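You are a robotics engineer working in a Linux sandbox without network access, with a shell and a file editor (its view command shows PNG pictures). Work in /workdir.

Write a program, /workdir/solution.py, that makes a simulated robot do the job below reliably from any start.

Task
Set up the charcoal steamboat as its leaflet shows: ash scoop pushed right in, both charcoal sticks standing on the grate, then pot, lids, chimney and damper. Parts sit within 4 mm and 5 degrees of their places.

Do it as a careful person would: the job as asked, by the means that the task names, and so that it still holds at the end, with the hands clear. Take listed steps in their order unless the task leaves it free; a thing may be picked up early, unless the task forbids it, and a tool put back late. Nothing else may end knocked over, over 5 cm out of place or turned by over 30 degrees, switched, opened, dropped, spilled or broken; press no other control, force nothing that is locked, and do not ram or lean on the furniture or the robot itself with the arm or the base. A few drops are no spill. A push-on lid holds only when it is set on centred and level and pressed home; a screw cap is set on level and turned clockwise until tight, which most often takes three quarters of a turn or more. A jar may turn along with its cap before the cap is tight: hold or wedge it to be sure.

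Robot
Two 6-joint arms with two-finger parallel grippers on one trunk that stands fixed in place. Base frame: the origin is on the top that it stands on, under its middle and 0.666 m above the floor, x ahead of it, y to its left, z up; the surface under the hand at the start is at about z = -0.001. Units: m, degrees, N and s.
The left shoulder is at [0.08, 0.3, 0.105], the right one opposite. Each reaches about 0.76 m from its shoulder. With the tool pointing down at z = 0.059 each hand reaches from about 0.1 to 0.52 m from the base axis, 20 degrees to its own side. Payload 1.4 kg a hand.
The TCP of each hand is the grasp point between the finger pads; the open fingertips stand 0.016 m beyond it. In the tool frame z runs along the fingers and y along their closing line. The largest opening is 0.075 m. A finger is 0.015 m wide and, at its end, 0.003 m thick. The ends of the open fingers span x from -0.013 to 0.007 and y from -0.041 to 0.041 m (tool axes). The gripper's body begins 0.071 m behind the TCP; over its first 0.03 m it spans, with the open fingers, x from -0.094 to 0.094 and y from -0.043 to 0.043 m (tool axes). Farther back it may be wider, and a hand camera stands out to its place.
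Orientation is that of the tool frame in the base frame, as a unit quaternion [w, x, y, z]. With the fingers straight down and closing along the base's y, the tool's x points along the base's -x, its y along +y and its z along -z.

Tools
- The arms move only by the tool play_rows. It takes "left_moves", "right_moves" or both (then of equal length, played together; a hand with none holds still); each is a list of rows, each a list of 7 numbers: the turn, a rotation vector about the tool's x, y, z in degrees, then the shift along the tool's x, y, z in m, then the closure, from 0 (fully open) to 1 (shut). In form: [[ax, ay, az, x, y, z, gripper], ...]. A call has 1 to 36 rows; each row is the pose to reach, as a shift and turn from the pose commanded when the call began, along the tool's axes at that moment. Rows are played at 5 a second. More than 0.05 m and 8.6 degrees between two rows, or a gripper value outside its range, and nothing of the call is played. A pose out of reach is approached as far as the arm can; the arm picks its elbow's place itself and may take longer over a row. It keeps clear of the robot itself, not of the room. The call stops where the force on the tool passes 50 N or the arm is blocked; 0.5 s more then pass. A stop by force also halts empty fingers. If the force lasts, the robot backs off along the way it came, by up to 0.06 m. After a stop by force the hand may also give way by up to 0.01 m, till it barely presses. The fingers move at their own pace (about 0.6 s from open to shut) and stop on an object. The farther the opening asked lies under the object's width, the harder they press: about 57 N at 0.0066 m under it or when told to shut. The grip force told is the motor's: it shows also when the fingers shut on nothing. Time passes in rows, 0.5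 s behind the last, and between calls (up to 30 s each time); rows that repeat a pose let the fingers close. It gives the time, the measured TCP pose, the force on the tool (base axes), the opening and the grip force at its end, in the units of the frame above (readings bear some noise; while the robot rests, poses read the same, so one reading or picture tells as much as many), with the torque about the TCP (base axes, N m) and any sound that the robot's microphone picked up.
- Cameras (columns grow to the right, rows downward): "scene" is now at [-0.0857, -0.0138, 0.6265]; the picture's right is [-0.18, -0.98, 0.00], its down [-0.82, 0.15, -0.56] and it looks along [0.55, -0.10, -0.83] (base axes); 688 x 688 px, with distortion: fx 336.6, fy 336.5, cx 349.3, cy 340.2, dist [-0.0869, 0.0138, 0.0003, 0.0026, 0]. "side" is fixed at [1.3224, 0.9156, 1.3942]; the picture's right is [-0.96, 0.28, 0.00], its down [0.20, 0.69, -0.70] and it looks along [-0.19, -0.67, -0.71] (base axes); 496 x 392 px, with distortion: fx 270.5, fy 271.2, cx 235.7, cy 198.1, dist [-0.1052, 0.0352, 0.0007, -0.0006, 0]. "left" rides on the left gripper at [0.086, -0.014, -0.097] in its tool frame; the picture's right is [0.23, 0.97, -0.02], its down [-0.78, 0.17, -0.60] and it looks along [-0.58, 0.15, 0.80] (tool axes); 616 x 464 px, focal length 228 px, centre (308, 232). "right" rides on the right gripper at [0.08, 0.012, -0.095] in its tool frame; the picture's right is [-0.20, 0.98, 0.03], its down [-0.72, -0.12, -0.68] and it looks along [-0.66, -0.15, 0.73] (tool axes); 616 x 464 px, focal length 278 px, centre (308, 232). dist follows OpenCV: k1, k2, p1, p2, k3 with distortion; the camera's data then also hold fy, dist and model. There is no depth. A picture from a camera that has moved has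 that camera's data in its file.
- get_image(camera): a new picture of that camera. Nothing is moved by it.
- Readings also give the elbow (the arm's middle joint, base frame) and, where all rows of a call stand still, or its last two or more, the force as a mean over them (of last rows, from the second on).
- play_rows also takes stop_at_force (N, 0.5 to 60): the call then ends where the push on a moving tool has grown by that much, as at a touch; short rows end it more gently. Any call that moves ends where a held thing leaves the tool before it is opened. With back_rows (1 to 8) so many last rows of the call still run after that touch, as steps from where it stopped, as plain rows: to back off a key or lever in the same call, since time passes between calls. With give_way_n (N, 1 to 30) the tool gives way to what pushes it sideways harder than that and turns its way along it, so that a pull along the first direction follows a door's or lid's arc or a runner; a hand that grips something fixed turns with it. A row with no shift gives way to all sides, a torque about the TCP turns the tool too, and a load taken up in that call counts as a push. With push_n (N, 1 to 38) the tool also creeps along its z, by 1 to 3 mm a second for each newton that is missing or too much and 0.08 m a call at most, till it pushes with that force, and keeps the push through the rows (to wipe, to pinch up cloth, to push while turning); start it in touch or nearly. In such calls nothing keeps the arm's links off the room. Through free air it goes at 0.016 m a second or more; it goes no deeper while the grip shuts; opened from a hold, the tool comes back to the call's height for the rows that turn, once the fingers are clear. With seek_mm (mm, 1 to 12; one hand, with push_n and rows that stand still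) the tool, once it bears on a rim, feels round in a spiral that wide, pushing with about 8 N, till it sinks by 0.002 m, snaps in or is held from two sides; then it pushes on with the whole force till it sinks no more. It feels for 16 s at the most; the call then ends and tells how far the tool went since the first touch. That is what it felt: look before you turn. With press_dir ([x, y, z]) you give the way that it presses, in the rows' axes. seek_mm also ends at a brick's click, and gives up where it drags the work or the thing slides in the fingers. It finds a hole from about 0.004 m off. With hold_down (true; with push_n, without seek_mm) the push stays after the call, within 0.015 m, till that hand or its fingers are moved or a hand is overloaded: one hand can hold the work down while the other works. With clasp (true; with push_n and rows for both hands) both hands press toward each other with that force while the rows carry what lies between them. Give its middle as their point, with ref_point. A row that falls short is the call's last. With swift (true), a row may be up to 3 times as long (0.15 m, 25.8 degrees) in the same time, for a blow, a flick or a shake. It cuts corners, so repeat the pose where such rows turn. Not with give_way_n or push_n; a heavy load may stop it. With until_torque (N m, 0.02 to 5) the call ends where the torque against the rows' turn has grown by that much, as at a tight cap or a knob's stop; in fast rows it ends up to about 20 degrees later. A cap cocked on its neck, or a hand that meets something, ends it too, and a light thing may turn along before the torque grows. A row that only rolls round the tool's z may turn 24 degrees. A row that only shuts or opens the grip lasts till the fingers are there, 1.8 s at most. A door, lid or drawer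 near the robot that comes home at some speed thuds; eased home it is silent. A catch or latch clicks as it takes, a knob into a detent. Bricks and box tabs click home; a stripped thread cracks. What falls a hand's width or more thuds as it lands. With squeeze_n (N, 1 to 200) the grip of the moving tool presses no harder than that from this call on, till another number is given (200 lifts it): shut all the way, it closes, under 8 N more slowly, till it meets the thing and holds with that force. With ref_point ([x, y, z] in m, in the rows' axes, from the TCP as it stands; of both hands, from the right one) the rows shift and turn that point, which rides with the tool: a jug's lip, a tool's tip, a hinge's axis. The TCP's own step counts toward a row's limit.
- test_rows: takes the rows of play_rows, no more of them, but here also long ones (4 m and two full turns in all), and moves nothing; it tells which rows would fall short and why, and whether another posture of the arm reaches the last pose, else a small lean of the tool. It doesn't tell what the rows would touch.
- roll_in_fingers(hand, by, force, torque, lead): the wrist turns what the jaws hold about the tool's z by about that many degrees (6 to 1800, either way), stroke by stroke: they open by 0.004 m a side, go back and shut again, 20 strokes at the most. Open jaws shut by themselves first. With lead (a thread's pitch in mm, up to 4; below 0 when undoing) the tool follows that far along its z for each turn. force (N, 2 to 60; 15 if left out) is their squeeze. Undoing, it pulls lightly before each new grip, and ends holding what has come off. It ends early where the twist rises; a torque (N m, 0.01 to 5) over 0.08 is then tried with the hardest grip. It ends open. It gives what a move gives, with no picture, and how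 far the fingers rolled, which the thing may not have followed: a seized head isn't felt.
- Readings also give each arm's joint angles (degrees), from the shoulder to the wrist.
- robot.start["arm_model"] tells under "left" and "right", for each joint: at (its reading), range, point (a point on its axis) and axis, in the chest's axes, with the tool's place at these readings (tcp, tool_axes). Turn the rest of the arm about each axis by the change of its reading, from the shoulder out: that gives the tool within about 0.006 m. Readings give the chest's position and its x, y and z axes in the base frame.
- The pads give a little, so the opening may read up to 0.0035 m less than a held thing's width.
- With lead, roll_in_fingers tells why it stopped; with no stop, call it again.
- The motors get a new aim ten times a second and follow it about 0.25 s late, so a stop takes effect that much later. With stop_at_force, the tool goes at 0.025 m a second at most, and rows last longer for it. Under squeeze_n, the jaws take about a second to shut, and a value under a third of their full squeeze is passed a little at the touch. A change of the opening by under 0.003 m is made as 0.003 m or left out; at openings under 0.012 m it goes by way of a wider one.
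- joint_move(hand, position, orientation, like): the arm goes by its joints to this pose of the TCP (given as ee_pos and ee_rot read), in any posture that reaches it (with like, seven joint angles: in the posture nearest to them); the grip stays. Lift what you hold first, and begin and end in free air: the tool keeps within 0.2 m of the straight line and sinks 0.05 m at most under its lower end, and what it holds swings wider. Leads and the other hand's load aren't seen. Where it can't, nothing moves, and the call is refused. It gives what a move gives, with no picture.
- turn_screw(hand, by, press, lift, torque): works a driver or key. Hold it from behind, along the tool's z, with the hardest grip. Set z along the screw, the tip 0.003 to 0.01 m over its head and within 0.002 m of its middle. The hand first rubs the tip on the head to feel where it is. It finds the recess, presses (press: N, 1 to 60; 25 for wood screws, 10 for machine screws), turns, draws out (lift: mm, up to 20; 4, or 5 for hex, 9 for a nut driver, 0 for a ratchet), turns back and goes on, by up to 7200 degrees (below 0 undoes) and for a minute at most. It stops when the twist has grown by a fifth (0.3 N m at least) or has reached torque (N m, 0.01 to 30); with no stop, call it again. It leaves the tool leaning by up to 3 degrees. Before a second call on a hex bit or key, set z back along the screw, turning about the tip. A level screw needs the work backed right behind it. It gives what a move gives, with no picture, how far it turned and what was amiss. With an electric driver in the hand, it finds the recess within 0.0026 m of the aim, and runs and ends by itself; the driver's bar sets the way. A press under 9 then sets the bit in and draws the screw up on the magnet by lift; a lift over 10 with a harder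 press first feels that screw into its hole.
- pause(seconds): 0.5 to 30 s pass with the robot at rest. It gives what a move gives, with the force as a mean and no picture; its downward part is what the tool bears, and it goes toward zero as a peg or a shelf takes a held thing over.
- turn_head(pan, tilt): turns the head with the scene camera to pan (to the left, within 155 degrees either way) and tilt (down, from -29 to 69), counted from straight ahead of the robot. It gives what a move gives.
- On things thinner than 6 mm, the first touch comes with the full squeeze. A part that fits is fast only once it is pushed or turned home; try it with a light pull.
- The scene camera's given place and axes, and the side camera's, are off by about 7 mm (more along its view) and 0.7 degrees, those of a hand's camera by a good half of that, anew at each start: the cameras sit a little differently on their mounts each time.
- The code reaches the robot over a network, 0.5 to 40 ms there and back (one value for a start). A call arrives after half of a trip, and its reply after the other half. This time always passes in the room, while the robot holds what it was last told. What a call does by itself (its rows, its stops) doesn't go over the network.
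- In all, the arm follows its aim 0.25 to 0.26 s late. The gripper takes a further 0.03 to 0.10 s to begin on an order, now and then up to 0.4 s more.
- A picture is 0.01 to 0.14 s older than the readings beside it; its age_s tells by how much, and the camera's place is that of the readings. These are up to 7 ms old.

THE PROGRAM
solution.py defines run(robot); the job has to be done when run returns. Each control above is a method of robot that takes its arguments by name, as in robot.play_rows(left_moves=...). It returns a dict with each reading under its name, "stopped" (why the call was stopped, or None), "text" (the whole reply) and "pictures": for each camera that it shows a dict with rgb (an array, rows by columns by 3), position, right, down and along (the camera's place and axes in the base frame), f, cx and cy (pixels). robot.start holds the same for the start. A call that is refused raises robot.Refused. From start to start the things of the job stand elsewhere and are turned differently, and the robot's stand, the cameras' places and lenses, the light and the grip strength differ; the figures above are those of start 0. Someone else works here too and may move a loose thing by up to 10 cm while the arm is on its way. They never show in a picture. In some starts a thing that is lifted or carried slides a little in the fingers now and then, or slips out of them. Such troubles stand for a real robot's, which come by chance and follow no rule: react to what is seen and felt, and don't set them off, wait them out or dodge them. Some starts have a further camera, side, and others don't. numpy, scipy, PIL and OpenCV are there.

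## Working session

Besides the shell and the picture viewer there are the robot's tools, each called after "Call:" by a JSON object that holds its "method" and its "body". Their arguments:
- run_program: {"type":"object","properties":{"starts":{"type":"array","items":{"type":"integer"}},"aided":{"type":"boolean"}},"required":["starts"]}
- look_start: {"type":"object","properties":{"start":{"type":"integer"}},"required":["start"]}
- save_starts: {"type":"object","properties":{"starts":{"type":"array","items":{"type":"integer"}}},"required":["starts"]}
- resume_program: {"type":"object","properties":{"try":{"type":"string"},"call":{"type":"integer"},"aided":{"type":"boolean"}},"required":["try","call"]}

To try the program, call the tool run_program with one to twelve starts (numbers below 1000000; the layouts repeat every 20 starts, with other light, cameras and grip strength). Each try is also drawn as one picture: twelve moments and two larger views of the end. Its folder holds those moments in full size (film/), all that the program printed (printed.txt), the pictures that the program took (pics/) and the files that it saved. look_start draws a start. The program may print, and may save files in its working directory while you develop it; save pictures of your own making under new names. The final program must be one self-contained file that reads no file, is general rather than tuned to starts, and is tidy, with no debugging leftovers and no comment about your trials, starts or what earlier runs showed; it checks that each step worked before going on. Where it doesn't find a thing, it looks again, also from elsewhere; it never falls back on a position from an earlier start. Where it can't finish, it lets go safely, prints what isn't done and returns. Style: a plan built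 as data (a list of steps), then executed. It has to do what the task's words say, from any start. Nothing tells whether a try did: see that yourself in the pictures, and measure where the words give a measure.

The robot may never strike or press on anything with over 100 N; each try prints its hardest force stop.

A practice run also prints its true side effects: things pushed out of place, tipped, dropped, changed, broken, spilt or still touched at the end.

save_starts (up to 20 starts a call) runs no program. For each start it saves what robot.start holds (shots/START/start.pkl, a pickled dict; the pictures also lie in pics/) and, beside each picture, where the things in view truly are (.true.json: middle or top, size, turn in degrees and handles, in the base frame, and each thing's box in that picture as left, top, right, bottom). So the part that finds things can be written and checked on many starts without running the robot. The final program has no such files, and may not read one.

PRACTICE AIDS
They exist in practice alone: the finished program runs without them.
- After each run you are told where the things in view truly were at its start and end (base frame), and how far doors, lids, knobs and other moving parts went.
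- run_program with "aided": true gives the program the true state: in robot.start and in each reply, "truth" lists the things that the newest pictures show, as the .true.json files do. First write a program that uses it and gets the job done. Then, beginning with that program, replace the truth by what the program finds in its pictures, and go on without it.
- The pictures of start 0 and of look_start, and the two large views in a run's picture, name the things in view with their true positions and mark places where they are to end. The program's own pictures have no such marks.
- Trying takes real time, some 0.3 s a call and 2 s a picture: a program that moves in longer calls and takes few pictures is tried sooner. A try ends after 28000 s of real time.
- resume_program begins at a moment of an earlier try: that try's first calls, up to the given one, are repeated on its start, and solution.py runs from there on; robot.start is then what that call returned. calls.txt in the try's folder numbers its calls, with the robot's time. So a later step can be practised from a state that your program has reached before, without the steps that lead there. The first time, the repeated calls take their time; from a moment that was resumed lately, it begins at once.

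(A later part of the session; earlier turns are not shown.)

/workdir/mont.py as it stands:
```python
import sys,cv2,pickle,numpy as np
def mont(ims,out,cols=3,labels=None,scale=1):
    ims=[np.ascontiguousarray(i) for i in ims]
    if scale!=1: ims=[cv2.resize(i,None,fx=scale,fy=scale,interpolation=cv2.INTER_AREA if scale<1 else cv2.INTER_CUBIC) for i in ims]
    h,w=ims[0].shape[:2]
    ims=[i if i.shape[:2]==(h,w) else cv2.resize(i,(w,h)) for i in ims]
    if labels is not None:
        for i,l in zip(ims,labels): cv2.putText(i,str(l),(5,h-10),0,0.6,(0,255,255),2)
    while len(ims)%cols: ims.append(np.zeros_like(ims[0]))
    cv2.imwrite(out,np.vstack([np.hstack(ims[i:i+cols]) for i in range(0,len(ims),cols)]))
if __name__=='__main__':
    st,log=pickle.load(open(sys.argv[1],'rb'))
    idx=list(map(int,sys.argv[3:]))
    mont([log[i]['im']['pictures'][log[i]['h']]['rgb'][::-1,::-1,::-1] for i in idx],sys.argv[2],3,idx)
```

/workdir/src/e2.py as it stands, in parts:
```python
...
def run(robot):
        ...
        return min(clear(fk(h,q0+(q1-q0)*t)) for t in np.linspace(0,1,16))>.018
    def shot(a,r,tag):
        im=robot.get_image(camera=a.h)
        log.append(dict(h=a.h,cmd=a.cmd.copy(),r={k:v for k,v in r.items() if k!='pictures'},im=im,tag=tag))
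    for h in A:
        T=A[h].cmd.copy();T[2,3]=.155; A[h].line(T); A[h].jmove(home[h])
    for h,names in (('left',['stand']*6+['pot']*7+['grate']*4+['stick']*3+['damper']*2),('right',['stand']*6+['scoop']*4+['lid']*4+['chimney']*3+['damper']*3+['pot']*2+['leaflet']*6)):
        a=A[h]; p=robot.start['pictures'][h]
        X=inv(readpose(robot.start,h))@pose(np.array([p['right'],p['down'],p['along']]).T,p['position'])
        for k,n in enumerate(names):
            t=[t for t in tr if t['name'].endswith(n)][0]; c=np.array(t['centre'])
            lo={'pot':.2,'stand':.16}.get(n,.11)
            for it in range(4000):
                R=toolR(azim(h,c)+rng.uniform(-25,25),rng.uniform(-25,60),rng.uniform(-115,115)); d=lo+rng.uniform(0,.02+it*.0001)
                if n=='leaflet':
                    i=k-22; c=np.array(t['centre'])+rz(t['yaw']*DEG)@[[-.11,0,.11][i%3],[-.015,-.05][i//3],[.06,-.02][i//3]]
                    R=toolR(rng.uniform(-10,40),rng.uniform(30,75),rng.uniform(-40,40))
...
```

View /workdir/v/a.png

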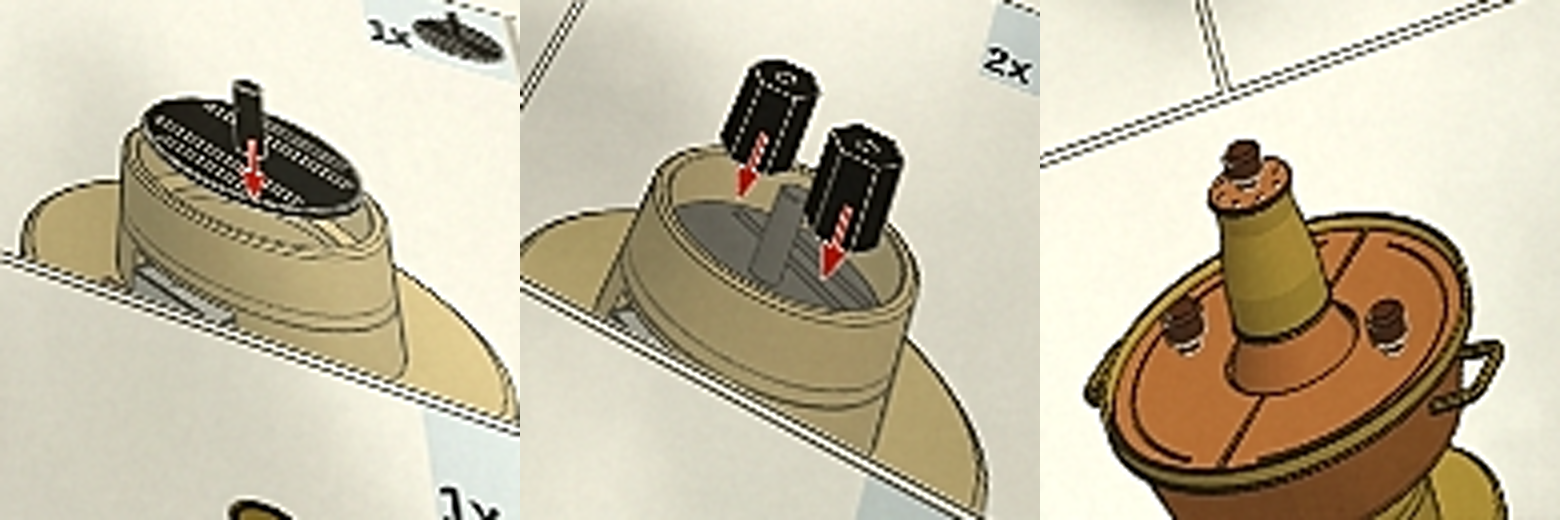

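View /workdir/v/b.png

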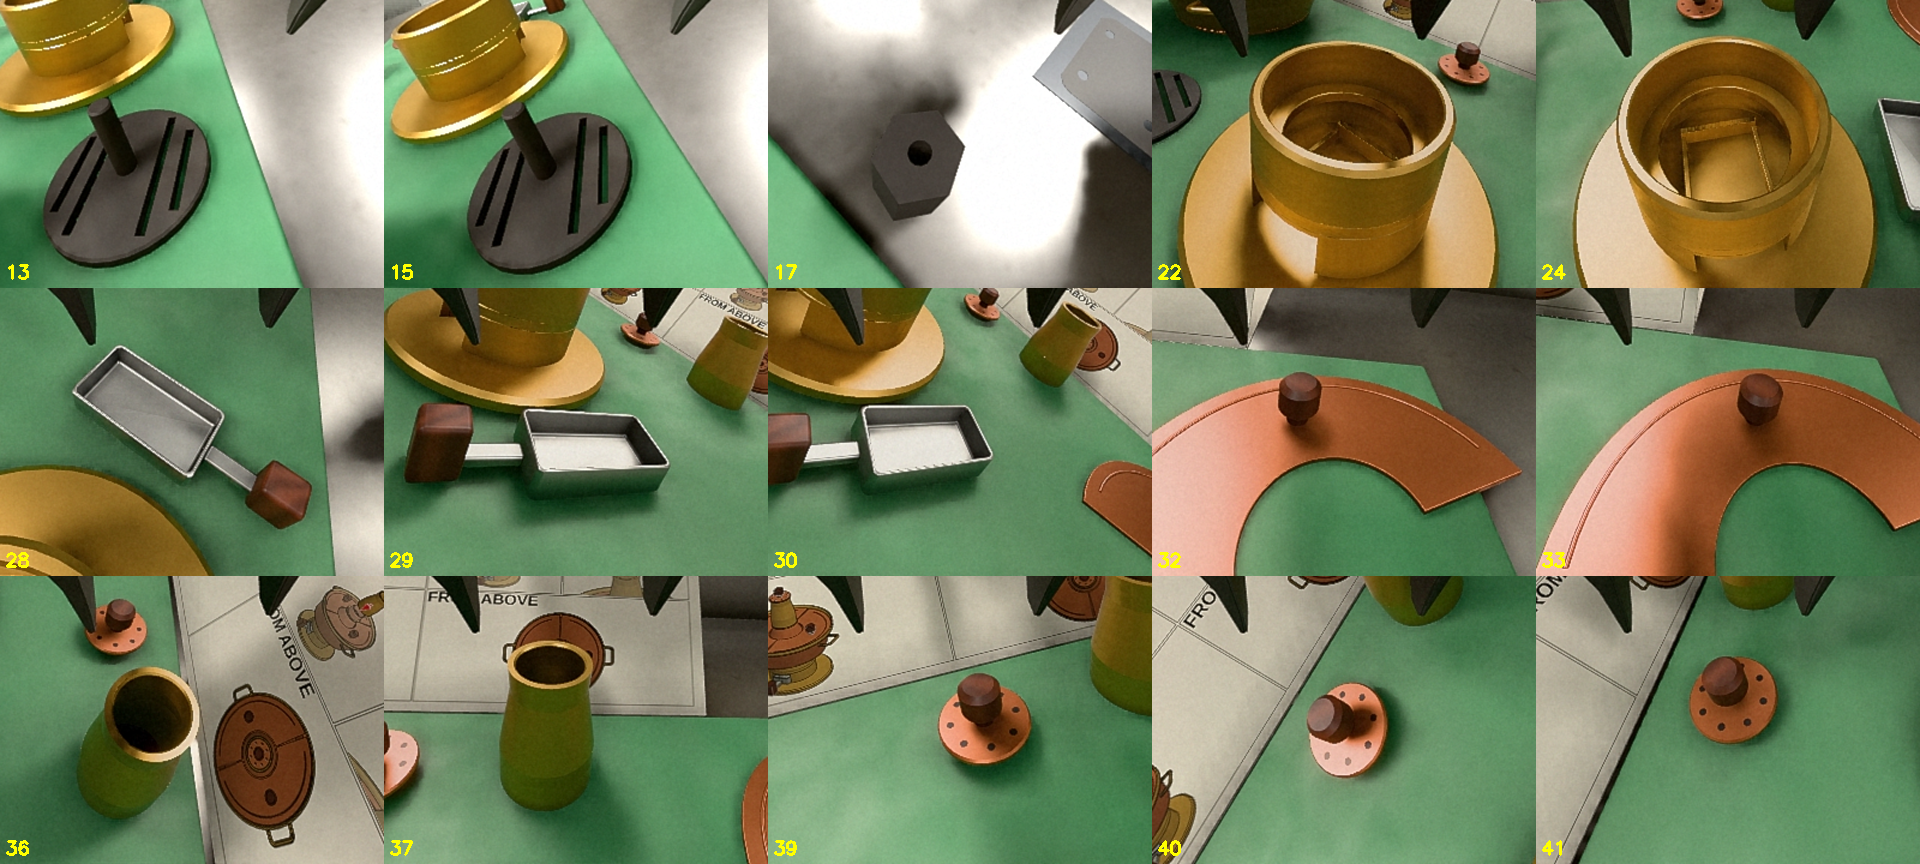

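```bash
cd /workdir; cat > src/a_geom.py <<'E'
import itertools

import cv2
import numpy as np
from scipy.spatial import ConvexHull
from scipy.spatial.transform import Rotation

MM = 1e-3
DEG = np.pi / 180
X, Y, Z = np.eye(3)
HANDS = ("left", "right")


# ---------------------------------------------------------------- poses

def turn(vector):
    return cv2.Rodrigues(np.asarray(vector, float))[0]


def turn_vector(R):
    return Rotation.from_matrix(R).as_rotvec()


def pose(R=np.eye(3), p=(0, 0, 0)):
    T = np.eye(4)
    T[:3, :3], T[:3, 3] = R, p
    return T


def flat_pose(p, yaw=0.0):
    return pose(turn(Z * yaw), p)


def inverse(T):
    return pose(T[:3, :3].T, -T[:3, :3].T @ T[:3, 3])


def shifted(T, by):
    return pose(T[:3, :3], T[:3, 3] + by)


def nudged(T, twist):
    """T shifted by twist[:3] and turned about its own origin by twist[3:]."""
    return pose(turn(twist[3:]) @ T[:3, :3], T[:3, 3] + twist[:3])


def twist_between(A, B):
    return np.r_[B[:3, 3] - A[:3, 3], turn_vector(B[:3, :3] @ A[:3, :3].T)]


def carry_twist(arm):
    """Matrix that restates a twist about a point as one about that point + arm."""
    M = np.eye(6)
    M[:3, 3:] = [[0, arm[2], -arm[1]], [-arm[2], 0, arm[0]], [arm[1], -arm[0], 0]]
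    return M


def apply(T, points):
    return np.asarray(points) @ T[:3, :3].T + T[:3, 3]


def norm(v):
    return np.linalg.norm(v, axis=-1)


def unit(v):
    return v / np.maximum(norm(v), 1e-12)[..., None]


def wrap(angle, period=2 * np.pi):
    return (angle + period / 2) % period - period / 2


def heading(v):
    return np.arctan2(v[1], v[0])


def yaw_of(T):
    return np.arctan2(T[1, 0] - T[0, 1], T[0, 0] + T[1, 1])


def tilt_of(T):
    return np.arccos(np.clip(T[2, 2], -1, 1))


def circle(radius, z, count, at=(0, 0), span=(0, 360)):
    a = (span[0] + (np.arange(count) + 0.5) / count * (span[1] - span[0])) * DEG
    return np.c_[at[0] + radius * np.cos(a), at[1] + radius * np.sin(a), np.full(count, z)]


def corners(xs, ys, zs):
    return np.array(list(itertools.product(xs, ys, zs)), float)

E
cat > src/b_solids.py <<'E'

# ---------------------------------------------------------------- solids

ANY, GREEN, BRASS, COPPER, WOOD, BLACK, STEEL = range(7)


class Lathe:
    """Solid of revolution. The profile lists (r, z, material of the next stretch) in mm,
    anticlockwise. With `cut`, only the side y < -cut is kept."""

    def __init__(self, profile, at=(0, 0), cut=None):
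        profile = np.array(profile, float)
        self.a = profile[:, :2] * MM
        self.b = np.roll(self.a, -1, 0)
        self.material = profile[:, 2].astype(int)
        self.normal = unit((self.b - self.a)[:, ::-1] * [1, -1])
        self.offset = (self.normal * self.a).sum(1)
        self.at = np.r_[at, 0] * MM
        self.cut = None if cut is None else cut * MM

    def cast(self, eye, rays):
        """Distance along each ray to the surface, and the material met."""
        o = eye - self.at
        (nr, nz), run = self.normal.T, self.b - self.a
        dx, dy, dz = rays.T[:, :, None]
        u, v = self.offset - nz * o[2], -nz * dz
        qa = nr ** 2 * (dx * dx + dy * dy) - v * v
        qb = nr ** 2 * (o[0] * dx + o[1] * dy) - u * v
        disc = qb * qb - qa * (nr ** 2 * (o[0] ** 2 + o[1] ** 2) - u * u)
        root = np.sqrt(np.maximum(disc, 0)) * (nr != 0)
        t = (np.array([root, -root]) - qb) / np.where(np.abs(qa) < 1e-14, 1e-14, qa)
        y = o[1] + t * dy
        r, z = np.hypot(o[0] + t * dx, y) - self.a[:, 0], o[2] + t * dz - self.a[:, 1]
        along = (r * run[:, 0] + z * run[:, 1]) / (run ** 2).sum(1)
        hit = (t > 0) & (along >= 0) & (along <= 1) & (np.abs(r * nr + z * nz) < 1e-6)
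        if self.cut is not None:
            hit &= y < -self.cut
        t = np.where(hit, t, np.inf).min(0)
        return t.min(1), self.material[t.argmin(1)]

    def edges(self, eye, step):
        """Rows of point, tangent, outward direction and material along the outlines
        and the changes of material that an eye may see."""
        o = eye - self.at
        before = np.roll(np.arange(len(self.a)), 1)
        counts = np.where(self.a[:, 0] > 0, np.maximum(2 * np.pi * self.a[:, 0] / step, 12), 0).astype(int)
        i = np.repeat(np.arange(len(counts)), counts)
        angle = np.concatenate([np.linspace(0, 2 * np.pi, n, endpoint=False) for n in counts])
        out = np.c_[np.cos(angle), np.sin(angle), 0 * angle]
        local = np.c_[out @ o, np.full(len(i), o[2])]
        n0, n1 = self.normal[before[i]], self.normal[i]
        m0, m1 = self.material[before[i]], self.material[i]
        front0, front1 = ((n * (local - self.a[i])).sum(1) > 0 for n in (n0, n1))
        outline = (front0 != front1) & (n0[:, 0] * n1[:, 1] > n0[:, 1] * n1[:, 0])
        side = np.where(outline[:, None], n0 + n1, self.b[i] - self.a[i])
        rows = [np.c_[out * self.a[i, :1] + Z * self.a[i, 1:], np.cross(Z, out),
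                      out * side[:, :1] + Z * side[:, 1:], np.where(front0, m0, m1)
                      ][outline | (front0 & front1 & (m0 != m1))]]
        for a, b, (nr, nz), offset, material in zip(self.a, self.b, self.normal, self.offset, self.material):
            count = int(np.hypot(*(b - a)) / step + 0.5)
            reach, needed = nr * np.hypot(o[0], o[1]), offset - nz * o[2]
            if count and a[0] + b[0] > 0 and abs(needed) < abs(reach):
                rz = a + (b - a) * (np.arange(count)[:, None] + 0.5) / count
                for angle in heading(o) + np.arccos(needed / reach) * np.array([1, -1]):
                    frame = np.array([[np.cos(angle), np.sin(angle), 0], Z])
                    rest = np.r_[(b - a) @ frame, np.array([nr, nz]) @ frame, material]
                    rows.append(np.c_[rz @ frame, np.tile(rest, (count, 1))])
        rows = np.vstack(rows)
        if self.cut is not None:
            radii = np.arange(self.a[:, 0].min() + step / 2, self.a[:, 0].max() - step / 4, step)
            z = self.a[:, 1].min() if o[1] > -self.cut else self.a[:, 1].max()
            rest = np.tile(np.r_[-self.cut, z, X, Y, self.material[0]], (2 * len(radii), 1))
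            rows = np.vstack([rows[rows[:, 1] < -self.cut], np.c_[np.r_[radii, -radii], rest]])
        rows[:, :3] += self.at
        return rows


class Hull:
    """Convex solid round the given points (mm)."""

    def __init__(self, points, material):
        self.points, self.material = np.array(points, float) * MM, material
        hull = ConvexHull(self.points)
        self.planes = np.unique(hull.equations.round(7), axis=0)
        ends, sides = [], []
        for face, others in enumerate(hull.neighbors):
            for k, other in enumerate(others):
                if face < other and hull.equations[face, :3] @ hull.equations[other, :3] < 0.99999:
                    ends.append(self.points[np.delete(hull.simplices[face], k)])
                    sides.append(hull.equations[[face, other]])
        self.ends, self.sides = np.array(ends), np.array(sides)

    def cast(self, eye, rays):
        slope = rays @ self.planes[:, :3].T
        t = -(self.planes @ np.r_[eye, 1]) / np.where(slope == 0, 1e-12, slope)
        enter, leave = np.where(slope < 0, t, 0).max(1), np.where(slope < 0, np.inf, t).min(1)
        return np.where((enter < leave) & (enter > 0), enter, np.inf), np.full(len(rays), self.material)

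    def edges(self, eye, step):
        front = self.sides @ np.r_[eye, 1] > 0
        outline = front[:, 0] != front[:, 1]
        return along_lines(self.ends[outline], self.sides[outline, :, :3].sum(1), self.material, step)


class Marks:
    """Straight creases (pairs of points, mm) that show on a surface but hide nothing."""

    def __init__(self, lines):
        self.ends = np.array(lines, float) * MM

    def cast(self, eye, rays):
        return np.full(len(rays), np.inf), np.full(len(rays), ANY)

    def edges(self, eye, step):
        return along_lines(self.ends, np.zeros((len(self.ends), 3)), ANY, step)


def along_lines(ends, outward, material, step):
    run = ends[:, 1] - ends[:, 0]
    counts = (norm(run) / step + 0.5).astype(int)
    i = np.repeat(np.arange(len(counts)), counts)
    part = (np.arange(len(i)) - (np.cumsum(counts) - counts)[i] + 0.5) / counts[i]
    return np.c_[ends[i, 0] + run[i] * part[:, None], run[i], outward[i], np.full(len(i), material)]


def rod(a, b, radius, material):
    axis = unit(np.subtract(b, a, dtype=float))
    across = unit(np.cross(axis, Z if abs(axis[2]) < 0.9 else X))
    ring = circle(radius, 0, 8) @ np.array([across, np.cross(axis, across), axis])
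    return Hull(np.vstack([ring + a, ring + b]), material)

E
cat > off.py <<'E'
# offline geometry tools
import pickle,json,time
exec(open('src/a_geom.py').read()); exec(open('src/b_solids.py').read())
from mont import mont
np.set_printoptions(precision=2,suppress=True,linewidth=200)
B,C_,W,K,S=BRASS,COPPER,WOOD,BLACK,STEEL
exec(open('shapes0.py').read())
def ramp(v,a,b): return np.clip((v-a)/(b-a),0,1)
def members(rgb):
    h,s,v=cv2.split(cv2.cvtColor(rgb.astype(np.float32)/255,cv2.COLOR_RGB2HSV))
    h=np.where(h>300,h-360,h); col=ramp(s*v,.03,.09)*ramp(s,.15,.3)
    return np.dstack([np.ones_like(h),col*ramp(h,100,120)*ramp(h,185,170),col*ramp(h,28,36)*ramp(h,105,85),col*ramp(h,0,8)*ramp(h,40,31),ramp(s,.1,.25)*ramp(h,-20,-5)*ramp(h,60,40)*ramp(v,.7,.5),ramp(v,.5,.35)*ramp(s*v,.13,.07),ramp(s,.4,.2)*ramp(v,.1,.25)]).astype(np.float32)
class View:
    def __init__(s,l,st):
        h=s.h=l['h']; p=l['im']['pictures'][h]; s.rgb=p['rgb']; s.f=p['f']; s.c=np.array([p['cx'],p['cy']])-.5; s.r=l['r']; s.cmd=l['cmd']; s.tag=l.get('tag')
        s.T0=pose(Rotation.from_matrix(np.array([p['right'],p['down'],p['along']]).T).as_matrix(),p['position']); s.T=s.T0.copy()
        q=list(s.r[h+'_ee_rot']); s.tool=pose(Rotation.from_quat(q[1:]+q[:1]).as_matrix(),s.r[h+'_ee_pos']); s.X=inverse(s.tool)@s.T0
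    def proj(s,P):
        c=(P-s.T[:3,3])@s.T[:3,:3]; z=np.maximum(c[...,2:],1e-3); return c[...,:2]/z*s.f+s.c
    def prep(s):
        s.img=cv2.GaussianBlur(s.rgb.astype(np.float32),(0,0),.6); s.mem=members(s.img)
    def drop(s): s.img=s.mem=None
class Body:
    def __init__(s,name,T,scale): s.name=name; s.T=T; s.scale=np.array(scale)
    @property
    def solids(s): return SH[s.name]
    def cast(s,eye,rays):
        o=(eye-s.T[:3,3])@s.T[:3,:3]/s.scale; d=rays@s.T[:3,:3]/s.scale
        t=np.full(len(d),np.inf); m=np.zeros(len(d),int)
        k=np.flatnonzero(norm(np.cross(unit(d),o))<{'board':9,'pot':.15,'stand':.095,'lid':.1,'chimney':.08,'scoop':.1}.get(s.name,.05))
        if len(k):
          for so in s.solids:
            a,b=so.cast(o,d[k]); w=a<t[k]; t[k[w]]=a[w]; m[k[w]]=b[w]
        return t,m
def castall(bodies,eye,rays):
    r=[b.cast(eye,rays) for b in bodies]; t=np.array([a for a,_ in r]); m=np.array([a for _,a in r]); i=t.argmin(0)
    return t.min(0),m[i,np.arange(len(i))],i
def truthbodies(tr):
    t={x['name'].split()[-1]:x for x in tr}
    a=np.sum([t['pot']['size'][0],t['pot']['size'][1],t['stand']['size'][0],t['lid']['size'][0]])/(.25+.2062+.1696+.1945)
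    b=np.sum([t[n]['size'][2] for n in('pot','stand','chimney','grate')])/(.11+.07415+.07317+.04677)
    zb=np.mean([x['centre'][2]-x['size'][2]/2 for x in tr if x['name'].split()[-1] in ('pot','stand','chimney','grate','lid','damper','scoop')])
    out=[]
    for x in tr:
        n=x['name'].split()[-1]
        if n not in SH: continue
        z=x['centre'][2]-x['size'][2]/2
        T=flat_pose([*x['centre'][:2],zb if abs(z-zb)<.003 or n=='board' else z],x['yaw']*DEG)
        if x['tilt']: continue
        if n=='lid': T=T@pose(p=[0,.049*a,0])
        out.append(Body(n,T,x['size'] if n=='board' else [a,a,b]))
    return out
def samples(v,bodies,which=None,px=5):
    eye=v.T[:3,3]; rows=[]
    for bi,b in enumerate(bodies):
        if which and b.name not in which: continue
        o=(eye-b.T[:3,3])@b.T[:3,:3]/b.scale
        for si,so in enumerate(b.solids):
            e=so.edges(o,px*norm(eye-b.T[:3,3])/v.f/b.scale[0]*(2 if b.name=='board' else 1))
            M=(b.T[:3,:3]*b.scale).T
            rows.append(np.c_[e[:,:3]@M+b.T[:3,3],unit(e[:,3:6]@M),unit(e[:,6:9]@b.T[:3,:3].T),e[:,9],np.full(len(e),bi),np.full(len(e),si),e[:,:3]])
    e=np.vstack(rows); uv=v.proj(e[:,:3]); H,Wd=v.rgb.shape[:2]
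    ok=(uv>4).all(1)&(uv<[Wd-5,H-5]).all(1)&((e[:,:3]-eye)@v.T[:3,2]>.03); e=e[ok]; uv=uv[ok]
    ok=v.free[uv[:,1].astype(int),uv[:,0].astype(int)]; e=e[ok]; uv=uv[ok]
    d=norm(e[:,:3]-eye); ok=castall(bodies,eye,unit(e[:,:3]-eye))[0]>d-.0015; e=e[ok]; uv=uv[ok]
    t=unit(v.proj(e[:,:3]+e[:,3:6]*1e-4)-uv); n=t[:,::-1]*[1,-1]
    n*=np.where(((v.proj(e[:,:3]+e[:,6:9]*1e-4)-uv)*n).sum(1)<0,-1,1)[:,None]
    back=castall(bodies,eye,unit(np.c_[(uv+2*n-v.c)/v.f,np.ones(len(uv))]@v.T[:3,:3].T))[1]
    return dict(P=e[:,:3],uv=uv,n=n,mi=e[:,9].astype(int),mo=back,b=e[:,10].astype(int),s=e[:,11].astype(int),L=e[:,12:15])
def search(v,s,reach):
    uv,n=s['uv'],s['n']; t=n[:,::-1]*[1,-1]; R=int(np.ceil(reach))+3
    o=np.arange(-2*R,2*R+1)/2; pts=(uv[:,None]+n[:,None]*o[None,:,None]).astype(np.float32)
    prof=sum(cv2.remap(v.img,(pts+k*t[:,None]).astype(np.float32),None,cv2.INTER_LINEAR,borderMode=cv2.BORDER_REPLICATE) for k in(-1.5,0,1.5))/3
    mem=members(prof); N=np.arange(len(uv))
    g=norm(np.roll(prof,-1,1)-np.roll(prof,1,1))
    mi=mem[N,:,s['mi']]; mo=mem[N,:,s['mo']]
    same=((s['mi']==s['mo'])|(s['mi']==ANY))[:,None]
    mo=np.where((s['mo']==ANY)[:,None],1-.8*mi,mo); mo=np.where((s['mi']==ANY)[:,None],1,mo)
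    sc=(.15+.85*np.maximum(np.roll(mi,3,1),np.roll(mi,5,1)))*(.15+.85*np.roll(mo,-4,1))*g/(g+12)
    sc*=(g>=np.roll(g,1,1))&(g>np.roll(g,-1,1))&(np.abs(o)<=reach)&(g>3)
    k=(sc*np.exp(-.5*(o/reach)**2)).argmax(1); k=np.clip(k,1,len(o)-2)
    a,b,c=g[N,k-1],g[N,k],g[N,k+1]
    return o[k]+.5*np.clip((a-c)/(2*(a-2*b+c)-1e-6),-.5,.5),sc[N,k]*np.where(same[:,0],.4 if reach<4 else .05,1)
def ptjac(v,P,n):
    c=(P-v.T[:3,3])@v.T[:3,:3]
    return (np.c_[n,-(n*c[:,:2]).sum(1)/c[:,2]]*v.f/c[:,2:])@v.T[:3,:3].T
def fitview(v,bodies,reaches=(14,8,5,3,2),which=None):
    for reach in reaches:
        s=samples(v,bodies,which)
        if len(s['P'])<30: return 0
        d,w=search(v,s,reach); g=ptjac(v,s['P'],s['n']); Jm=-np.c_[g,np.cross(s['P']-v.T[:3,3],g)]; x=np.zeros(6)
        for it in range(8):
            ww=w/(1+((d-Jm@x)/(reach*max(.25,.7**it)))**2)**2
            Hm=Jm.T@(Jm*ww[:,None]); x=np.linalg.solve(Hm+np.diag([1/.005**2]*3+[1/.05**2]*3)*reach,Jm.T@(ww*d))
        v.T=nudged(v.T,x)
    v.H=Hm; v.q=np.mean((w>.1)&(abs(d-Jm@x)<1)); v.N=len(d); return v.q
def draw(v,bodies,box=None,z=1):
    s=samples(v,bodies,px=4); im=v.rgb[:,:,::-1]; x0,y0=0,0
    if box: x0,y0,x1,y1=box; im=im[y0:y1,x0:x1]
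    im=cv2.resize(im,None,fx=z,fy=z,interpolation=cv2.INTER_CUBIC)
    for u in (s['uv']-[x0,y0]+.5)*z-.5: cv2.circle(im,tuple(np.round(u*16).astype(int)),12 if z<2 else 20,(255,0,255) if 0 else (255,60,0),-1,cv2.LINE_AA,4)
    return im[::-1,::-1]
def load(path):
    st,log=pickle.load(open(path,'rb')); vs=[View(l,st) for l in log if l['tag'] not in('hand','leaflet')]
    for h in HANDS:
        ims=np.array([v.rgb.max(2) for v in vs if v.h==h]); sat=np.array([np.ptp(v.rgb,axis=2) for v in vs if v.h==h])
        m=((np.percentile(ims,70,axis=0)<70)).astype(np.uint8); m=cv2.morphologyEx(m,cv2.MORPH_OPEN,np.ones((3,3)))
        m[340:]=1
        m=cv2.dilate(m,np.ones((11,11)))
        for v in vs:
            if v.h==h: v.free=m==0
    return st,vs,truthbodies(st['truth'])
def coarse(v,bodies):
    g=np.mgrid[-40:660:9,-40:400:9].reshape(2,-1).T; rays=unit(np.c_[(g-v.c)/v.f,np.ones(len(g))]@v.T[:3,:3].T)
    t,m,_=castall(bodies,v.T[:3,3],rays); P=v.T[:3,3]+rays*np.minimum(t,.5)[:,None]
    mem=v.mem.copy(); mem[...,0]=1-mem[...,1]; mem[~v.free]=.6; mem=np.pad(mem,((1,1),(1,1),(0,0)),constant_values=.6)
    for step in (3,1.5,.75):
        T0=v.T; best=(-1,)
        for a in corners(*[np.arange(-2,3)*step*DEG]*3):
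            v.T=nudged(v.tool,np.r_[0,0,0,a])@inverse(v.tool)@T0 if 0 else nudged(T0,np.r_[0,0,0,a]); u=np.clip(v.proj(P)+1.5,0,[617,465]).astype(int)
            sc=mem[u[:,1],u[:,0],m].mean()
            if sc>best[0]: best=(sc,v.T)
        v.T=best[1]
E
cat > shapes0.py <<'E'
def knob(z,at=(0,0)): return Lathe([(0,z-24,W),(7,z-24,W),(7,z-16,W),(10.5,z-13,W),(10.5,z-2.5,W),(7.5,z,W),(0,z,W)],at)
SH=dict(board=[Hull(corners((-500,500),(-500,500),(-1000,0)),GREEN)],
stand=[Lathe([(0,0,B),(84.8,0,B),(84.8,5,B),(50,5,B),(50,74,B),(44.5,74,B),(44.5,42,B),(37,42,B),(37,5,B),(0,5,B)])],
grate=[Lathe([(0,0,K),(42.9,0,K),(42.9,5,K),(6,5,K),(6,46.8,K),(0,46.8,K)])],
stick=[Hull(np.vstack([circle(14.45,z,6) for z in (0,42.9)]),K)],
pot=[Lathe([(0,0,B),(75,0,B),(103,66,B),(103,72,B),(99,72,C_),(70,12,C_),(45,12,C_),(38,66,C_),(21,95,C_),(21,110,C_),(0,110,C_)])],
lid=[Lathe([(38,0,C_),(97.2,0,C_),(97.2,2.5,C_),(38,2.5,C_)],cut=.9),knob(26.4,(0,-66))],
chimney=[Lathe([(0,0,B),(27,0,B),(27,18,B),(20,62,B),(20,73.2,B),(0,73.2,B)])],
damper=[Lathe([(0,0,C_),(15,0,C_),(15,8,C_),(24.1,8,C_),(24.1,11,C_),(0,11,C_)]),knob(35)],
scoop=[Hull(corners((-19.3,19.3),(-9,60.7),(0,16)),S),Hull(corners((-9,9),(-60.7,-40),(1,27.3)),W)])
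E
cat > t2.py <<'E'
from off import *
for n in (0,10,11):
    st,vs,bodies=load(f'runs/004_start{n}/log.pkl')
    for i,v in enumerate(vs):
        v.prep(); coarse(v,bodies); q=fitview(v,bodies,(20,14,10,8,5,3,2),which=('board','stand','grate','stick','lid','damper')); v.drop()
        tw=twist_between(v.tool,v.T@inverse(v.X))
        if n==0: print(i,v.tag,round(q,2),tw[:3]*1000,tw[3:]/DEG)
    pickle.dump([v.T for v in vs],open(f'v/T{n}.pkl','wb'))
    if n==0: mont([draw(vs[i],bodies) for i in (0,6,13,22,28,36)],'v/a.png')
E
time python3 t2.py
```

```text
0 stand 0.73 [-7.32 -8.52  5.03] [-2.58 -0.08  0.64]
1 stand 0.71 [-6.71 -8.73  0.4 ] [-1.77 -0.11  1.6 ]
2 stand 0.64 [-9.94 -8.   -1.12] [-1.87 -0.03  2.3 ]
3 stand 0.71 [-7.51 -9.17  3.43] [-2.13  0.08  0.56]
4 stand 0.71 [-6.33 -9.54  2.23] [-1.94 -0.12  1.22]
5 stand 0.73 [-9.11 -8.36  1.91] [-2.04  0.31  1.17]
6 pot 0.6 [-4.85 -6.92 -1.41] [-2.68 -1.41  1.55]
7 pot 0.6 [3.15 1.45 1.26] [-1.79 -1.29  2.18]
8 pot 0.81 [-6.84  2.43  7.74] [-2.92 -2.39  0.36]
9 pot 0.72 [-6.47 -2.55  0.99] [-2.52 -1.62  2.19]
10 pot 0.72 [-2.88 -6.45  3.37] [-2.43 -1.01  1.15]
11 pot 0.8 [-2.18  0.8   6.74] [-2.38 -1.95  1.38]
12 pot 0.7 [-5.84 -3.14  3.9 ] [-2.92 -2.02  1.04]
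13 grate 0.68 [-11.36  -6.81  -1.32] [-2.24 -0.28  2.07]
14 grate 0.64 [-5.46 -5.16  9.85] [-2.51 -1.46  0.05]
15 grate 0.69 [-10.86  -4.92   3.95] [-2.35 -0.12  1.41]
16 grate 0.62 [-14.07  -4.71   2.86] [-2.54  0.42  0.78]
17 stick 0.67 [-13.32  -6.24   3.09] [-1.15  0.48  2.11]
18 stick 0.55 [-3.01 -8.2   1.65] [-1.94 -1.37  1.67]
19 stick 0.58 [-0.5  -6.14  2.97] [-1.92 -1.53  1.42]
20 damper 0.7 [-4.62 -9.    3.08] [-2.75 -0.35  0.61]
21 damper 0.67 [-9.65 -7.19  4.78] [-2.71 -1.86  0.62]
22 stand 0.66 [-3.6  -4.38  1.05] [-1.4   2.18 -0.76]
23 stand 0.71 [-1.23  0.44 -0.11] [-1.03  2.53  0.38]
24 stand 0.61 [-1.43 -5.13  1.98] [-1.29  2.86  0.08]
25 stand 0.79 [-0.47 -1.12 -2.57] [-0.99  2.44  0.77]
26 stand 0.69 [-0.31 -3.39 -3.55] [-1.34  2.44 -0.  ]
27 stand 0.59 [ 7.9  -3.45 -0.45] [-0.26  2.37 -0.69]
28 scoop 0.78 [-3.44 -7.21  1.96] [-1.56  3.26  0.28]
29 scoop 0.65 [ 2.06  6.25 -1.72] [-1.06  2.88 -0.62]
30 scoop 0.61 [-1.58  1.7  -3.65] [ 0.2   2.   -0.18]
31 scoop 0.68 [-3.83 -2.88 -2.23] [0.43 1.91 0.15]
32 lid 0.6 [0.66 5.94 1.35] [ 0.96  2.23 -0.69]
33 lid 0.66 [ 5.75  4.41 -4.22] [ 0.85  2.17 -0.97]
34 lid 0.6 [0.57 7.68 1.46] [ 1.69  3.19 -0.4 ]
35 lid 0.72 [ 3.97  6.22 -4.9 ] [ 0.74  2.41 -1.66]
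36 chimney 0.56 [-1.78  0.61  1.83] [0.87 0.53 0.79]
37 chimney 0.66 [-5.5  -4.82 -4.84] [-0.32  2.55  0.31]
38 chimney 0.72 [-4.48  0.51 -4.45] [-0.49  1.71  0.19]
39 damper 0.72 [-4.31 -4.75 -5.7 ] [-0.2   2.63  0.01]
40 damper 0.7 [-4.54 -7.38 -2.94] [-0.9   2.62 -0.64]
41 damper 0.81 [-3.24 -0.88 -3.54] [-0.47  2.29  0.54]
42 pot 1.0 [-1.9  -0.31 -6.11] [-1.94  2.09  0.43]
43 pot 1.0 [-0.82 -0.34 -5.31] [-2.06  2.04  0.14]
real	0m23.467s
user	0m22.968s
sys	0m0.613s
```

View /workdir/v/a.png

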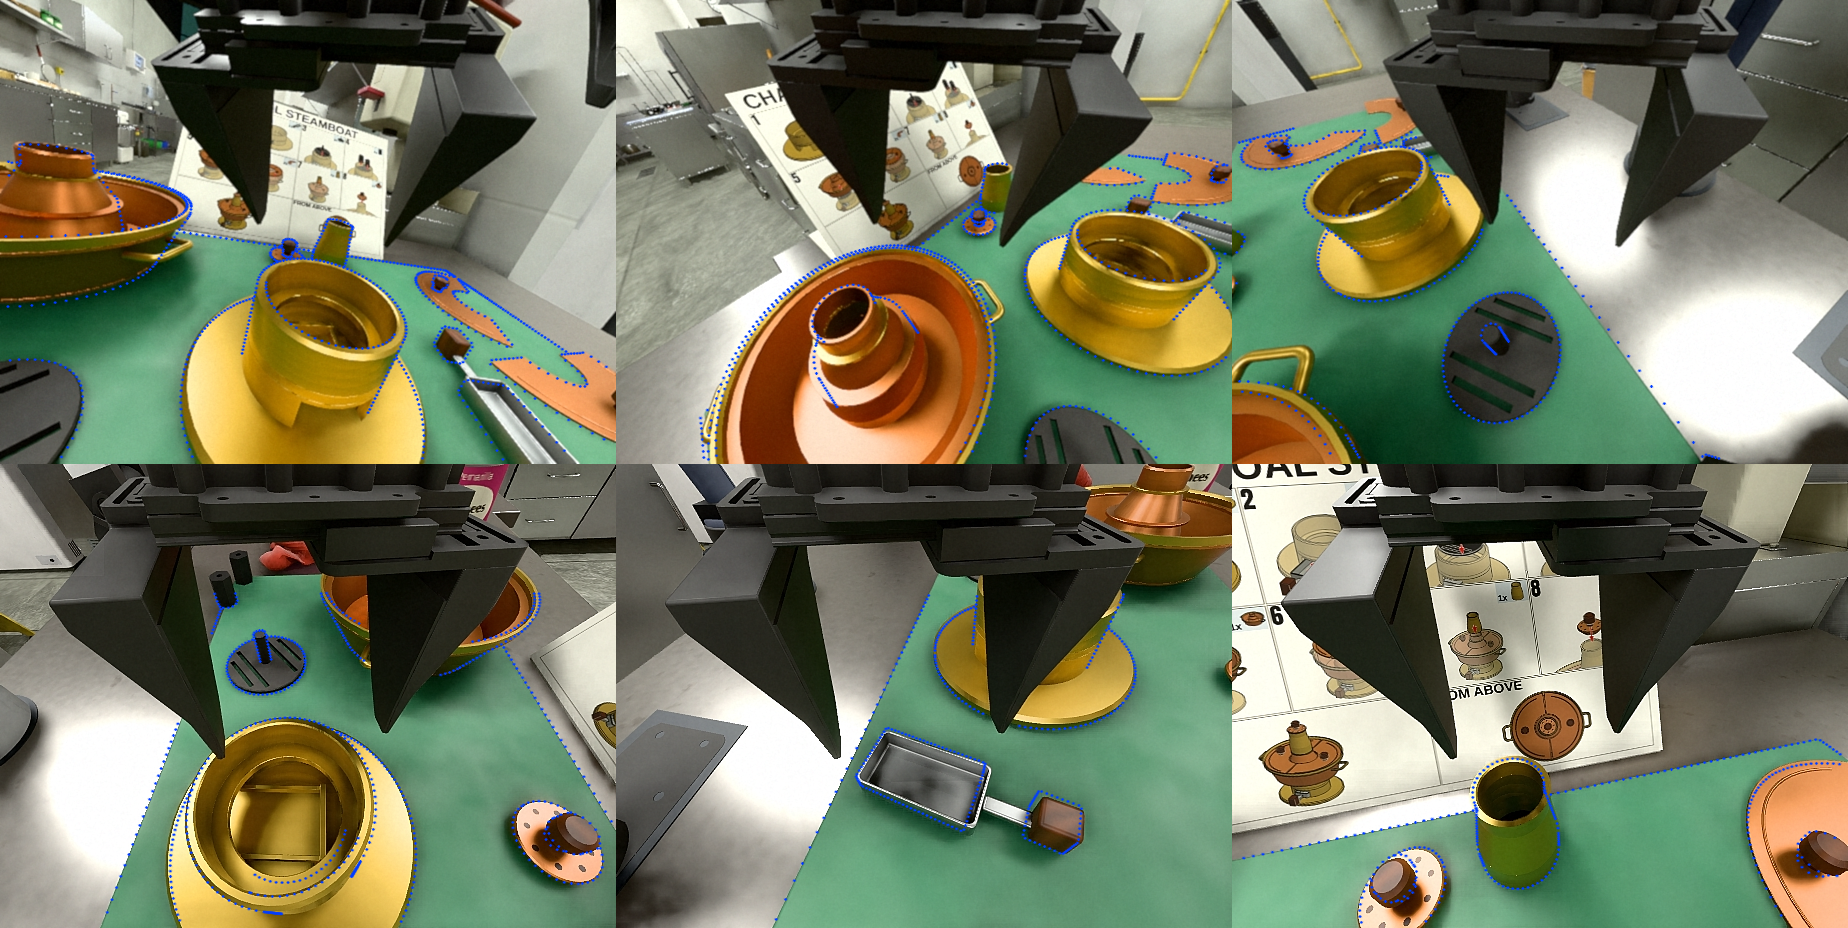

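```bash
cd /workdir; cat > shapes0.py <<'E'
import os
PV=json.load(open('v/pv.json')) if os.path.exists('v/pv.json') else {}
USED={}
def p(n,v): USED[n]=v; return PV.setdefault(n,v)
def build():
    exec(open('shapes1.py').read(),globals()); return SH
build()
E
cat > shapes1.py <<'E'
def knob(z,at=(0,0)): return Lathe([(0,z-24,W),(p('k.r0',7),z-24,W),(p('k.r0',7),z-16,W),(p('k.r',10.5),z-p('k.z1',13),W),(p('k.r',10.5),z-2.5,W),(p('k.r2',7.5),z,W),(0,z,W)],at)
SH=dict(board=[Hull(corners((-500,500),(-500,500),(-1000,0)),GREEN)],
stand=[Lathe([(0,0,B),(p('s.R',84.8),0,B),(p('s.R',84.8),p('s.h',5),B),(p('s.ro',50),p('s.h',5),B),(p('s.ro',50),p('s.H0',73),B),(p('s.ri',44.5),p('s.H',74),B),(p('s.ri',44.5),p('s.zl',42),B),(p('s.rl',37),p('s.zl',42),B),(p('s.rl',37),5,B),(0,5,B)])],
grate=[Lathe([(0,0,K),(p('g.R',42.9),0,K),(p('g.R',42.9),p('g.h',5),K),(p('g.r',6),p('g.h',5),K),(p('g.r',6),p('g.H',46.8),K),(0,p('g.H',46.8),K)])],
stick=[Hull(np.vstack([circle(p('c.R',14.45),z,6) for z in (0,p('c.H',42.9))]),K)],
pot=[Lathe([(0,0,B),(p('p.r0',70),0,B),(p('p.R',103),p('p.z0',64),B),(p('p.R',103),p('p.z1',70),B),(p('p.ri',99),p('p.z1',70),C_),(70,12,C_),(45,12,C_),(38,66,C_),(p('p.rn',21),95,C_),(p('p.rn',21),p('p.H',110),C_),(0,p('p.H',110),C_)])],
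lid=[Lathe([(p('l.r',38),0,C_),(p('l.R',97.2),0,C_),(p('l.R',97.2),p('l.h',2.5),C_),(p('l.r',38),p('l.h',2.5),C_)],cut=.9),knob(p('l.H',26.4),(0,-p('l.k',66)))],
chimney=[Lathe([(0,0,B),(p('h.R',27),0,B),(p('h.R',27),p('h.z0',18),B),(p('h.r',20),p('h.z1',62),B),(p('h.r',20),p('h.H',73.2),B),(0,p('h.H',73.2),B)])],
damper=[Lathe([(0,0,C_),(15,0,C_),(15,p('d.z0',8),C_),(p('d.R',24.1),p('d.z0',8),C_),(p('d.R',24.1),p('d.z1',11),C_),(0,p('d.z1',11),C_)]),knob(p('d.H',35))],
scoop=[Hull(corners((-p('o.w',19.3),p('o.w',19.3)),(p('o.y0',-9),p('o.y1',60.7)),(0,p('o.h',16))),S),Hull(corners((-p('o.kw',9),p('o.kw',9)),(-p('o.y1',60.7),p('o.ky',-40)),(p('o.kz',1),p('o.H',27.3))),W)])
E
cat > ba.py <<'E'
import off,sys
from off import *
import scipy.sparse as sp
def loadall(runs=('004_start0','004_start10','004_start11')):
    D=[]
    for n in runs:
        st,vs,bodies=load(f'runs/{n}/log.pkl')
        for b in bodies: b.T0=b.T.copy(); b.s0=b.scale.copy()
        if os.path.exists(f'v/B{n}.pkl'):
            Ts,Bs=pickle.load(open(f'v/B{n}.pkl','rb'))
            for b,(T,s) in zip(bodies,Bs): b.T=T; b.scale=s
        else: Ts=pickle.load(open(f'v/T{n.split("start")[1]}.pkl','rb'))
        for v,T in zip(vs,Ts): v.T=T
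        D.append((n,st,vs,bodies))
    return D
def disp(so,so2,L):
    if isinstance(so,Lathe):
        l=L-so.at; rz=np.c_[np.hypot(l[:,0],l[:,1]),l[:,2]]; a,b,da,db=so.a,so.b,so2.a-so.a,so2.b-so.b
    else:
        rz=L; a,b=so.ends[:,0],so.ends[:,1]
        if isinstance(so,Hull):
            dp=so2.points-so.points; da,db=[dp[norm(e[:,None]-so.points).argmin(1)] for e in (a,b)]
        else: da,db=so2.ends[:,0]-a,so2.ends[:,1]-b
    if not(abs(da).max()+abs(db).max()) and not(isinstance(so,Lathe) and abs(so2.at-so.at).max()): return None
    t=np.clip(((rz[:,None]-a)*(b-a)).sum(2)/((b-a)**2).sum(1),0,1); i=norm(a+t[...,None]*(b-a)-rz[:,None]).argmin(1); t=t[np.arange(len(i)),i][:,None]
    d=da[i]*(1-t)+db[i]*t
    if isinstance(so,Lathe): d=unit(l*[1,1,0])*d[:,:1]+Z*d[:,1:]+so2.at-so.at
    return d
def ba(D,reach):
    names=list(off.USED); pert=[]
    for n in names:
        PV[n]+=.1; pert.append(off.build()); PV[n]-=.1
    SH=off.build(); N=len(names)+sum(len(vs)*6+len(bs)*6+2 for _,_,vs,bs in D)
    Js=[];ds=[];ws=[]; pr=np.zeros(N); pm=np.zeros(N); pr[:len(names)]=1/.7**2; k=len(names); idx=[]
    for _,st,vs,bodies in D:
        kb=k; ks=kb+6*len(bodies); kv=ks+2; k=kv+6*len(vs); idx.append((kb,ks,kv))
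        for i,b in enumerate(bodies):
            tw=twist_between(b.T,b.T0); pm[kb+6*i:kb+6*i+6]=np.r_[tw[[0,1,2,5]],(b.s0-b.scale)[:2]*(b.name=='board')]
            pr[kb+6*i:kb+6*i+6]=30/np.array([.0003,.0003,.00003 if b.name!='stick' else .0003,.005,.0005,.0005])**2
        pr[ks:ks+2]=30/np.array([.0007,.002])**2; pm[ks:ks+2]=(bodies[0].s0-bodies[0].scale)[1:]
        for j,v in enumerate(vs):
            pr[kv+6*j:kv+6*j+6]=[1/.003**2]*3+[1/.02**2]*3
            s=samples(v,bodies)
            if len(s['P'])<10: continue
            v.img=cv2.GaussianBlur(v.rgb.astype(np.float32),(0,0),.6); d,w=search(v,s,reach); v.drop()
            g=ptjac(v,s['P'],s['n']); Jm=np.zeros((len(d),N)); Jm[:,kv+6*j:kv+6*j+6]=-np.c_[g,np.cross(s['P']-v.T[:3,3],g)]
            for i,b in enumerate(bodies):
                m=np.flatnonzero(s['b']==i)
                if not len(m): continue
                Jm[m,kb+6*i:kb+6*i+4]=np.c_[g[m],np.cross(s['P'][m]-b.T[:3,3],g[m])[:,2]]
                gl=g[m]@b.T[:3,:3]; gs=gl*s['L'][m]
                if b.name=='board': Jm[m,kb+6*i+4:kb+6*i+6]=gs[:,:2]; continue
                Jm[m,ks]=gs[:,0]+gs[:,1]; Jm[m,ks+1]=gs[:,2]
                for si,so in enumerate(SH[b.name]):
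                    mm=s['s'][m]==si
                    if mm.any():
                        for pi,S2 in enumerate(pert):
                            dd=disp(so,S2[b.name][si],s['L'][m[mm]])
                            if dd is not None: Jm[m[mm],pi]=(gl[mm]*dd*b.scale).sum(1)/.1
            Js.append(sp.csr_matrix(Jm)); ds.append(d); ws.append(w)
    Jm=sp.vstack(Js).tocsr(); d=np.concatenate(ds); w=np.concatenate(ws); x=np.zeros(N)
    for it in range(6):
        ww=w/(1+((d-Jm@x)/(reach*max(.4,.7**it)))**2)**2
        Hm=(Jm.T@sp.diags(ww)@Jm).toarray(); x=np.linalg.solve(Hm+np.diag(pr),Jm.T@(ww*d)+pr*pm)
    print('med',np.median(abs(d-Jm@x)[w>.1]),np.mean(w>.1))
    for i,n in enumerate(names): PV[n]+=x[i]
    for (n,st,vs,bodies),(kb,ks,kv) in zip(D,idx):
        for i,b in enumerate(bodies):
            y=x[kb+6*i:kb+6*i+6]; b.T=nudged(b.T,np.r_[y[:3],0,0,y[3]]); b.scale=b.scale+(np.r_[y[4:],0] if b.name=='board' else x[[ks,ks,ks+1]])
        for j,v in enumerate(vs): v.T=nudged(v.T,x[kv+6*j:kv+6*j+6]); v.H=Hm[kv+6*j:kv+6*j+6,kv+6*j:kv+6*j+6].copy()
        pickle.dump(([v.T for v in vs],[(b.T,b.scale) for b in bodies]),open(f'v/B{n}.pkl','wb'))
        pickle.dump([dict(h=v.h,T=v.T,T0=v.T0,tool=v.tool,X=v.X,H=v.H,r=v.r,cmd=v.cmd) for v in vs],open(f'v/K{n}.pkl','wb'))
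    off.build(); json.dump(PV,open('v/pv.json','w'))
def section(D,name,R,Hh,at=(0,0),res=.5):
    r,z=np.meshgrid(np.arange(0,R,res),np.arange(-3,Hh,res)); acc=0;cnt=1e-3
    for _,_,vs,bodies in D:
      for b in bodies:
        if b.name!=name: continue
        for v in vs:
            if norm(v.T[:3,3]-b.T[:3,3])>(.33 if name=='pot' else .25): continue
            im=cv2.GaussianBlur(v.rgb.astype(np.float32),(0,0),.6); gx=cv2.Sobel(im,-1,1,0)/8; gy=cv2.Sobel(im,-1,0,1)/8
            ten=np.dstack([(gx*gx-gy*gy).sum(2),2*(gx*gy).sum(2)])/((gx*gx+gy*gy).sum(2)+150)[...,None]; ten=np.dstack([ten,np.ones(ten.shape[:2],np.float32)])*v.free[...,None]
            for a in np.arange(0,6.28,.2):
                f=lambda a:v.proj(apply(b.T,np.dstack([at[0]+r*np.cos(a),at[1]+r*np.sin(a),z])*MM*b.scale))
                u=f(a); t=unit(f(a+.01)-u); q=cv2.remap(ten,u.astype(np.float32),None,cv2.INTER_LINEAR)
                mg=np.hypot(q[...,0],q[...,1]); cs=(q[...,0]*(t[...,1]**2-t[...,0]**2)-q[...,1]*2*t[...,0]*t[...,1])/(mg+1e-6)
                acc=acc+mg*np.exp((cs-1)*40); cnt=cnt+q[...,2]
    a=acc/cnt; a=a-cv2.GaussianBlur(a,(0,0),6)*.7; Zm=5 if R>60 else 10
    im=cv2.applyColorMap(np.uint8(255*np.clip(a/a.max(),0,1)**.7),cv2.COLORMAP_INFERNO); im=cv2.resize(im,None,fx=Zm*res,fy=Zm*res,interpolation=cv2.INTER_CUBIC)[::-1].copy()
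    for x in range(0,R,10): im[::4,int((x+res/2)*Zm)]=160; cv2.putText(im,str(x),(x*Zm+3,12),0,.4,(255,255,255))
    for y in range(0,Hh,10): im[-int((y+3+res/2)*Zm),::4]=160; cv2.putText(im,str(y),(2,len(im)-(y+3)*Zm-4),0,.4,(255,255,255))
    return im
if __name__=='__main__':
    D=loadall()
    for r in sys.argv[1:]: ba(D,float(r))
    print({k:round(float(PV[k]),1) for k in off.USED})
E
time python3 ba.py 5 3.5 3 2 2; cat > t3.py <<'E'
from ba import *
D=loadall(); out=np.zeros((850,1800,3),np.uint8); 
for a,(x,y) in ((('pot',110,116),(0,0)),(('stand',90,80),(560,0)),(('chimney',32,80),(1020,0)),(('damper',30,40),(1350,0)),(('lid',20,30,(0,-PV['l.k'])),(1350,450))):
    im=section(D,*a); out[y:y+im.shape[0],x:x+im.shape[1]]=im
cv2.imwrite('v/a.png',out[:,:1660])
E
time python3 t3.py
```

```text
med 0.4142321900115905 0.8435839324788996
med 0.38124302221724105 0.9476978880243374
med 0.36483696809635446 0.9412453183520599
med 0.33286193902906086 0.9146850148136597
med 0.3309788107454691 0.910686085278119
{'s.R': 84.5, 's.h': 9.4, 's.ro': 50.0, 's.H0': 73.0, 's.ri': 45.2, 's.H': 74.3, 's.zl': 41.9, 's.rl': 38.6, 'g.R': 42.7, 'g.h': 4.9, 'g.r': 5.7, 'g.H': 45.9, 'c.H': 42.4, 'c.R': 14.3, 'p.r0': 71.1, 'p.R': 104.1, 'p.z0': 66.1, 'p.z1': 69.2, 'p.ri': 97.7, 'p.rn': 22.7, 'p.H': 110.3, 'l.r': 37.2, 'l.R': 96.8, 'l.h': 3.3, 'l.H': 27.2, 'l.k': 63.3, 'k.r0': 5.3, 'k.r': 10.3, 'k.z1': 15.4, 'k.r2': 6.5, 'h.R': 26.6, 'h.z0': 24.7, 'h.r': 21.8, 'h.z1': 54.8, 'h.H': 73.9, 'd.z0': 9.9, 'd.R': 23.8, 'd.z1': 11.6, 'd.H': 36.1, 'o.w': 18.4, 'o.y0': -11.9, 'o.y1': 60.2, 'o.h': 18.0, 'o.kw': 7.9, 'o.ky': -40.7, 'o.kz': 0.9, 'o.H': 26.2}
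real	0m19.151s
user	0m18.895s
sys	0m0.448s

real	0m26.605s
user	0m26.571s
sys	0m0.220s
```

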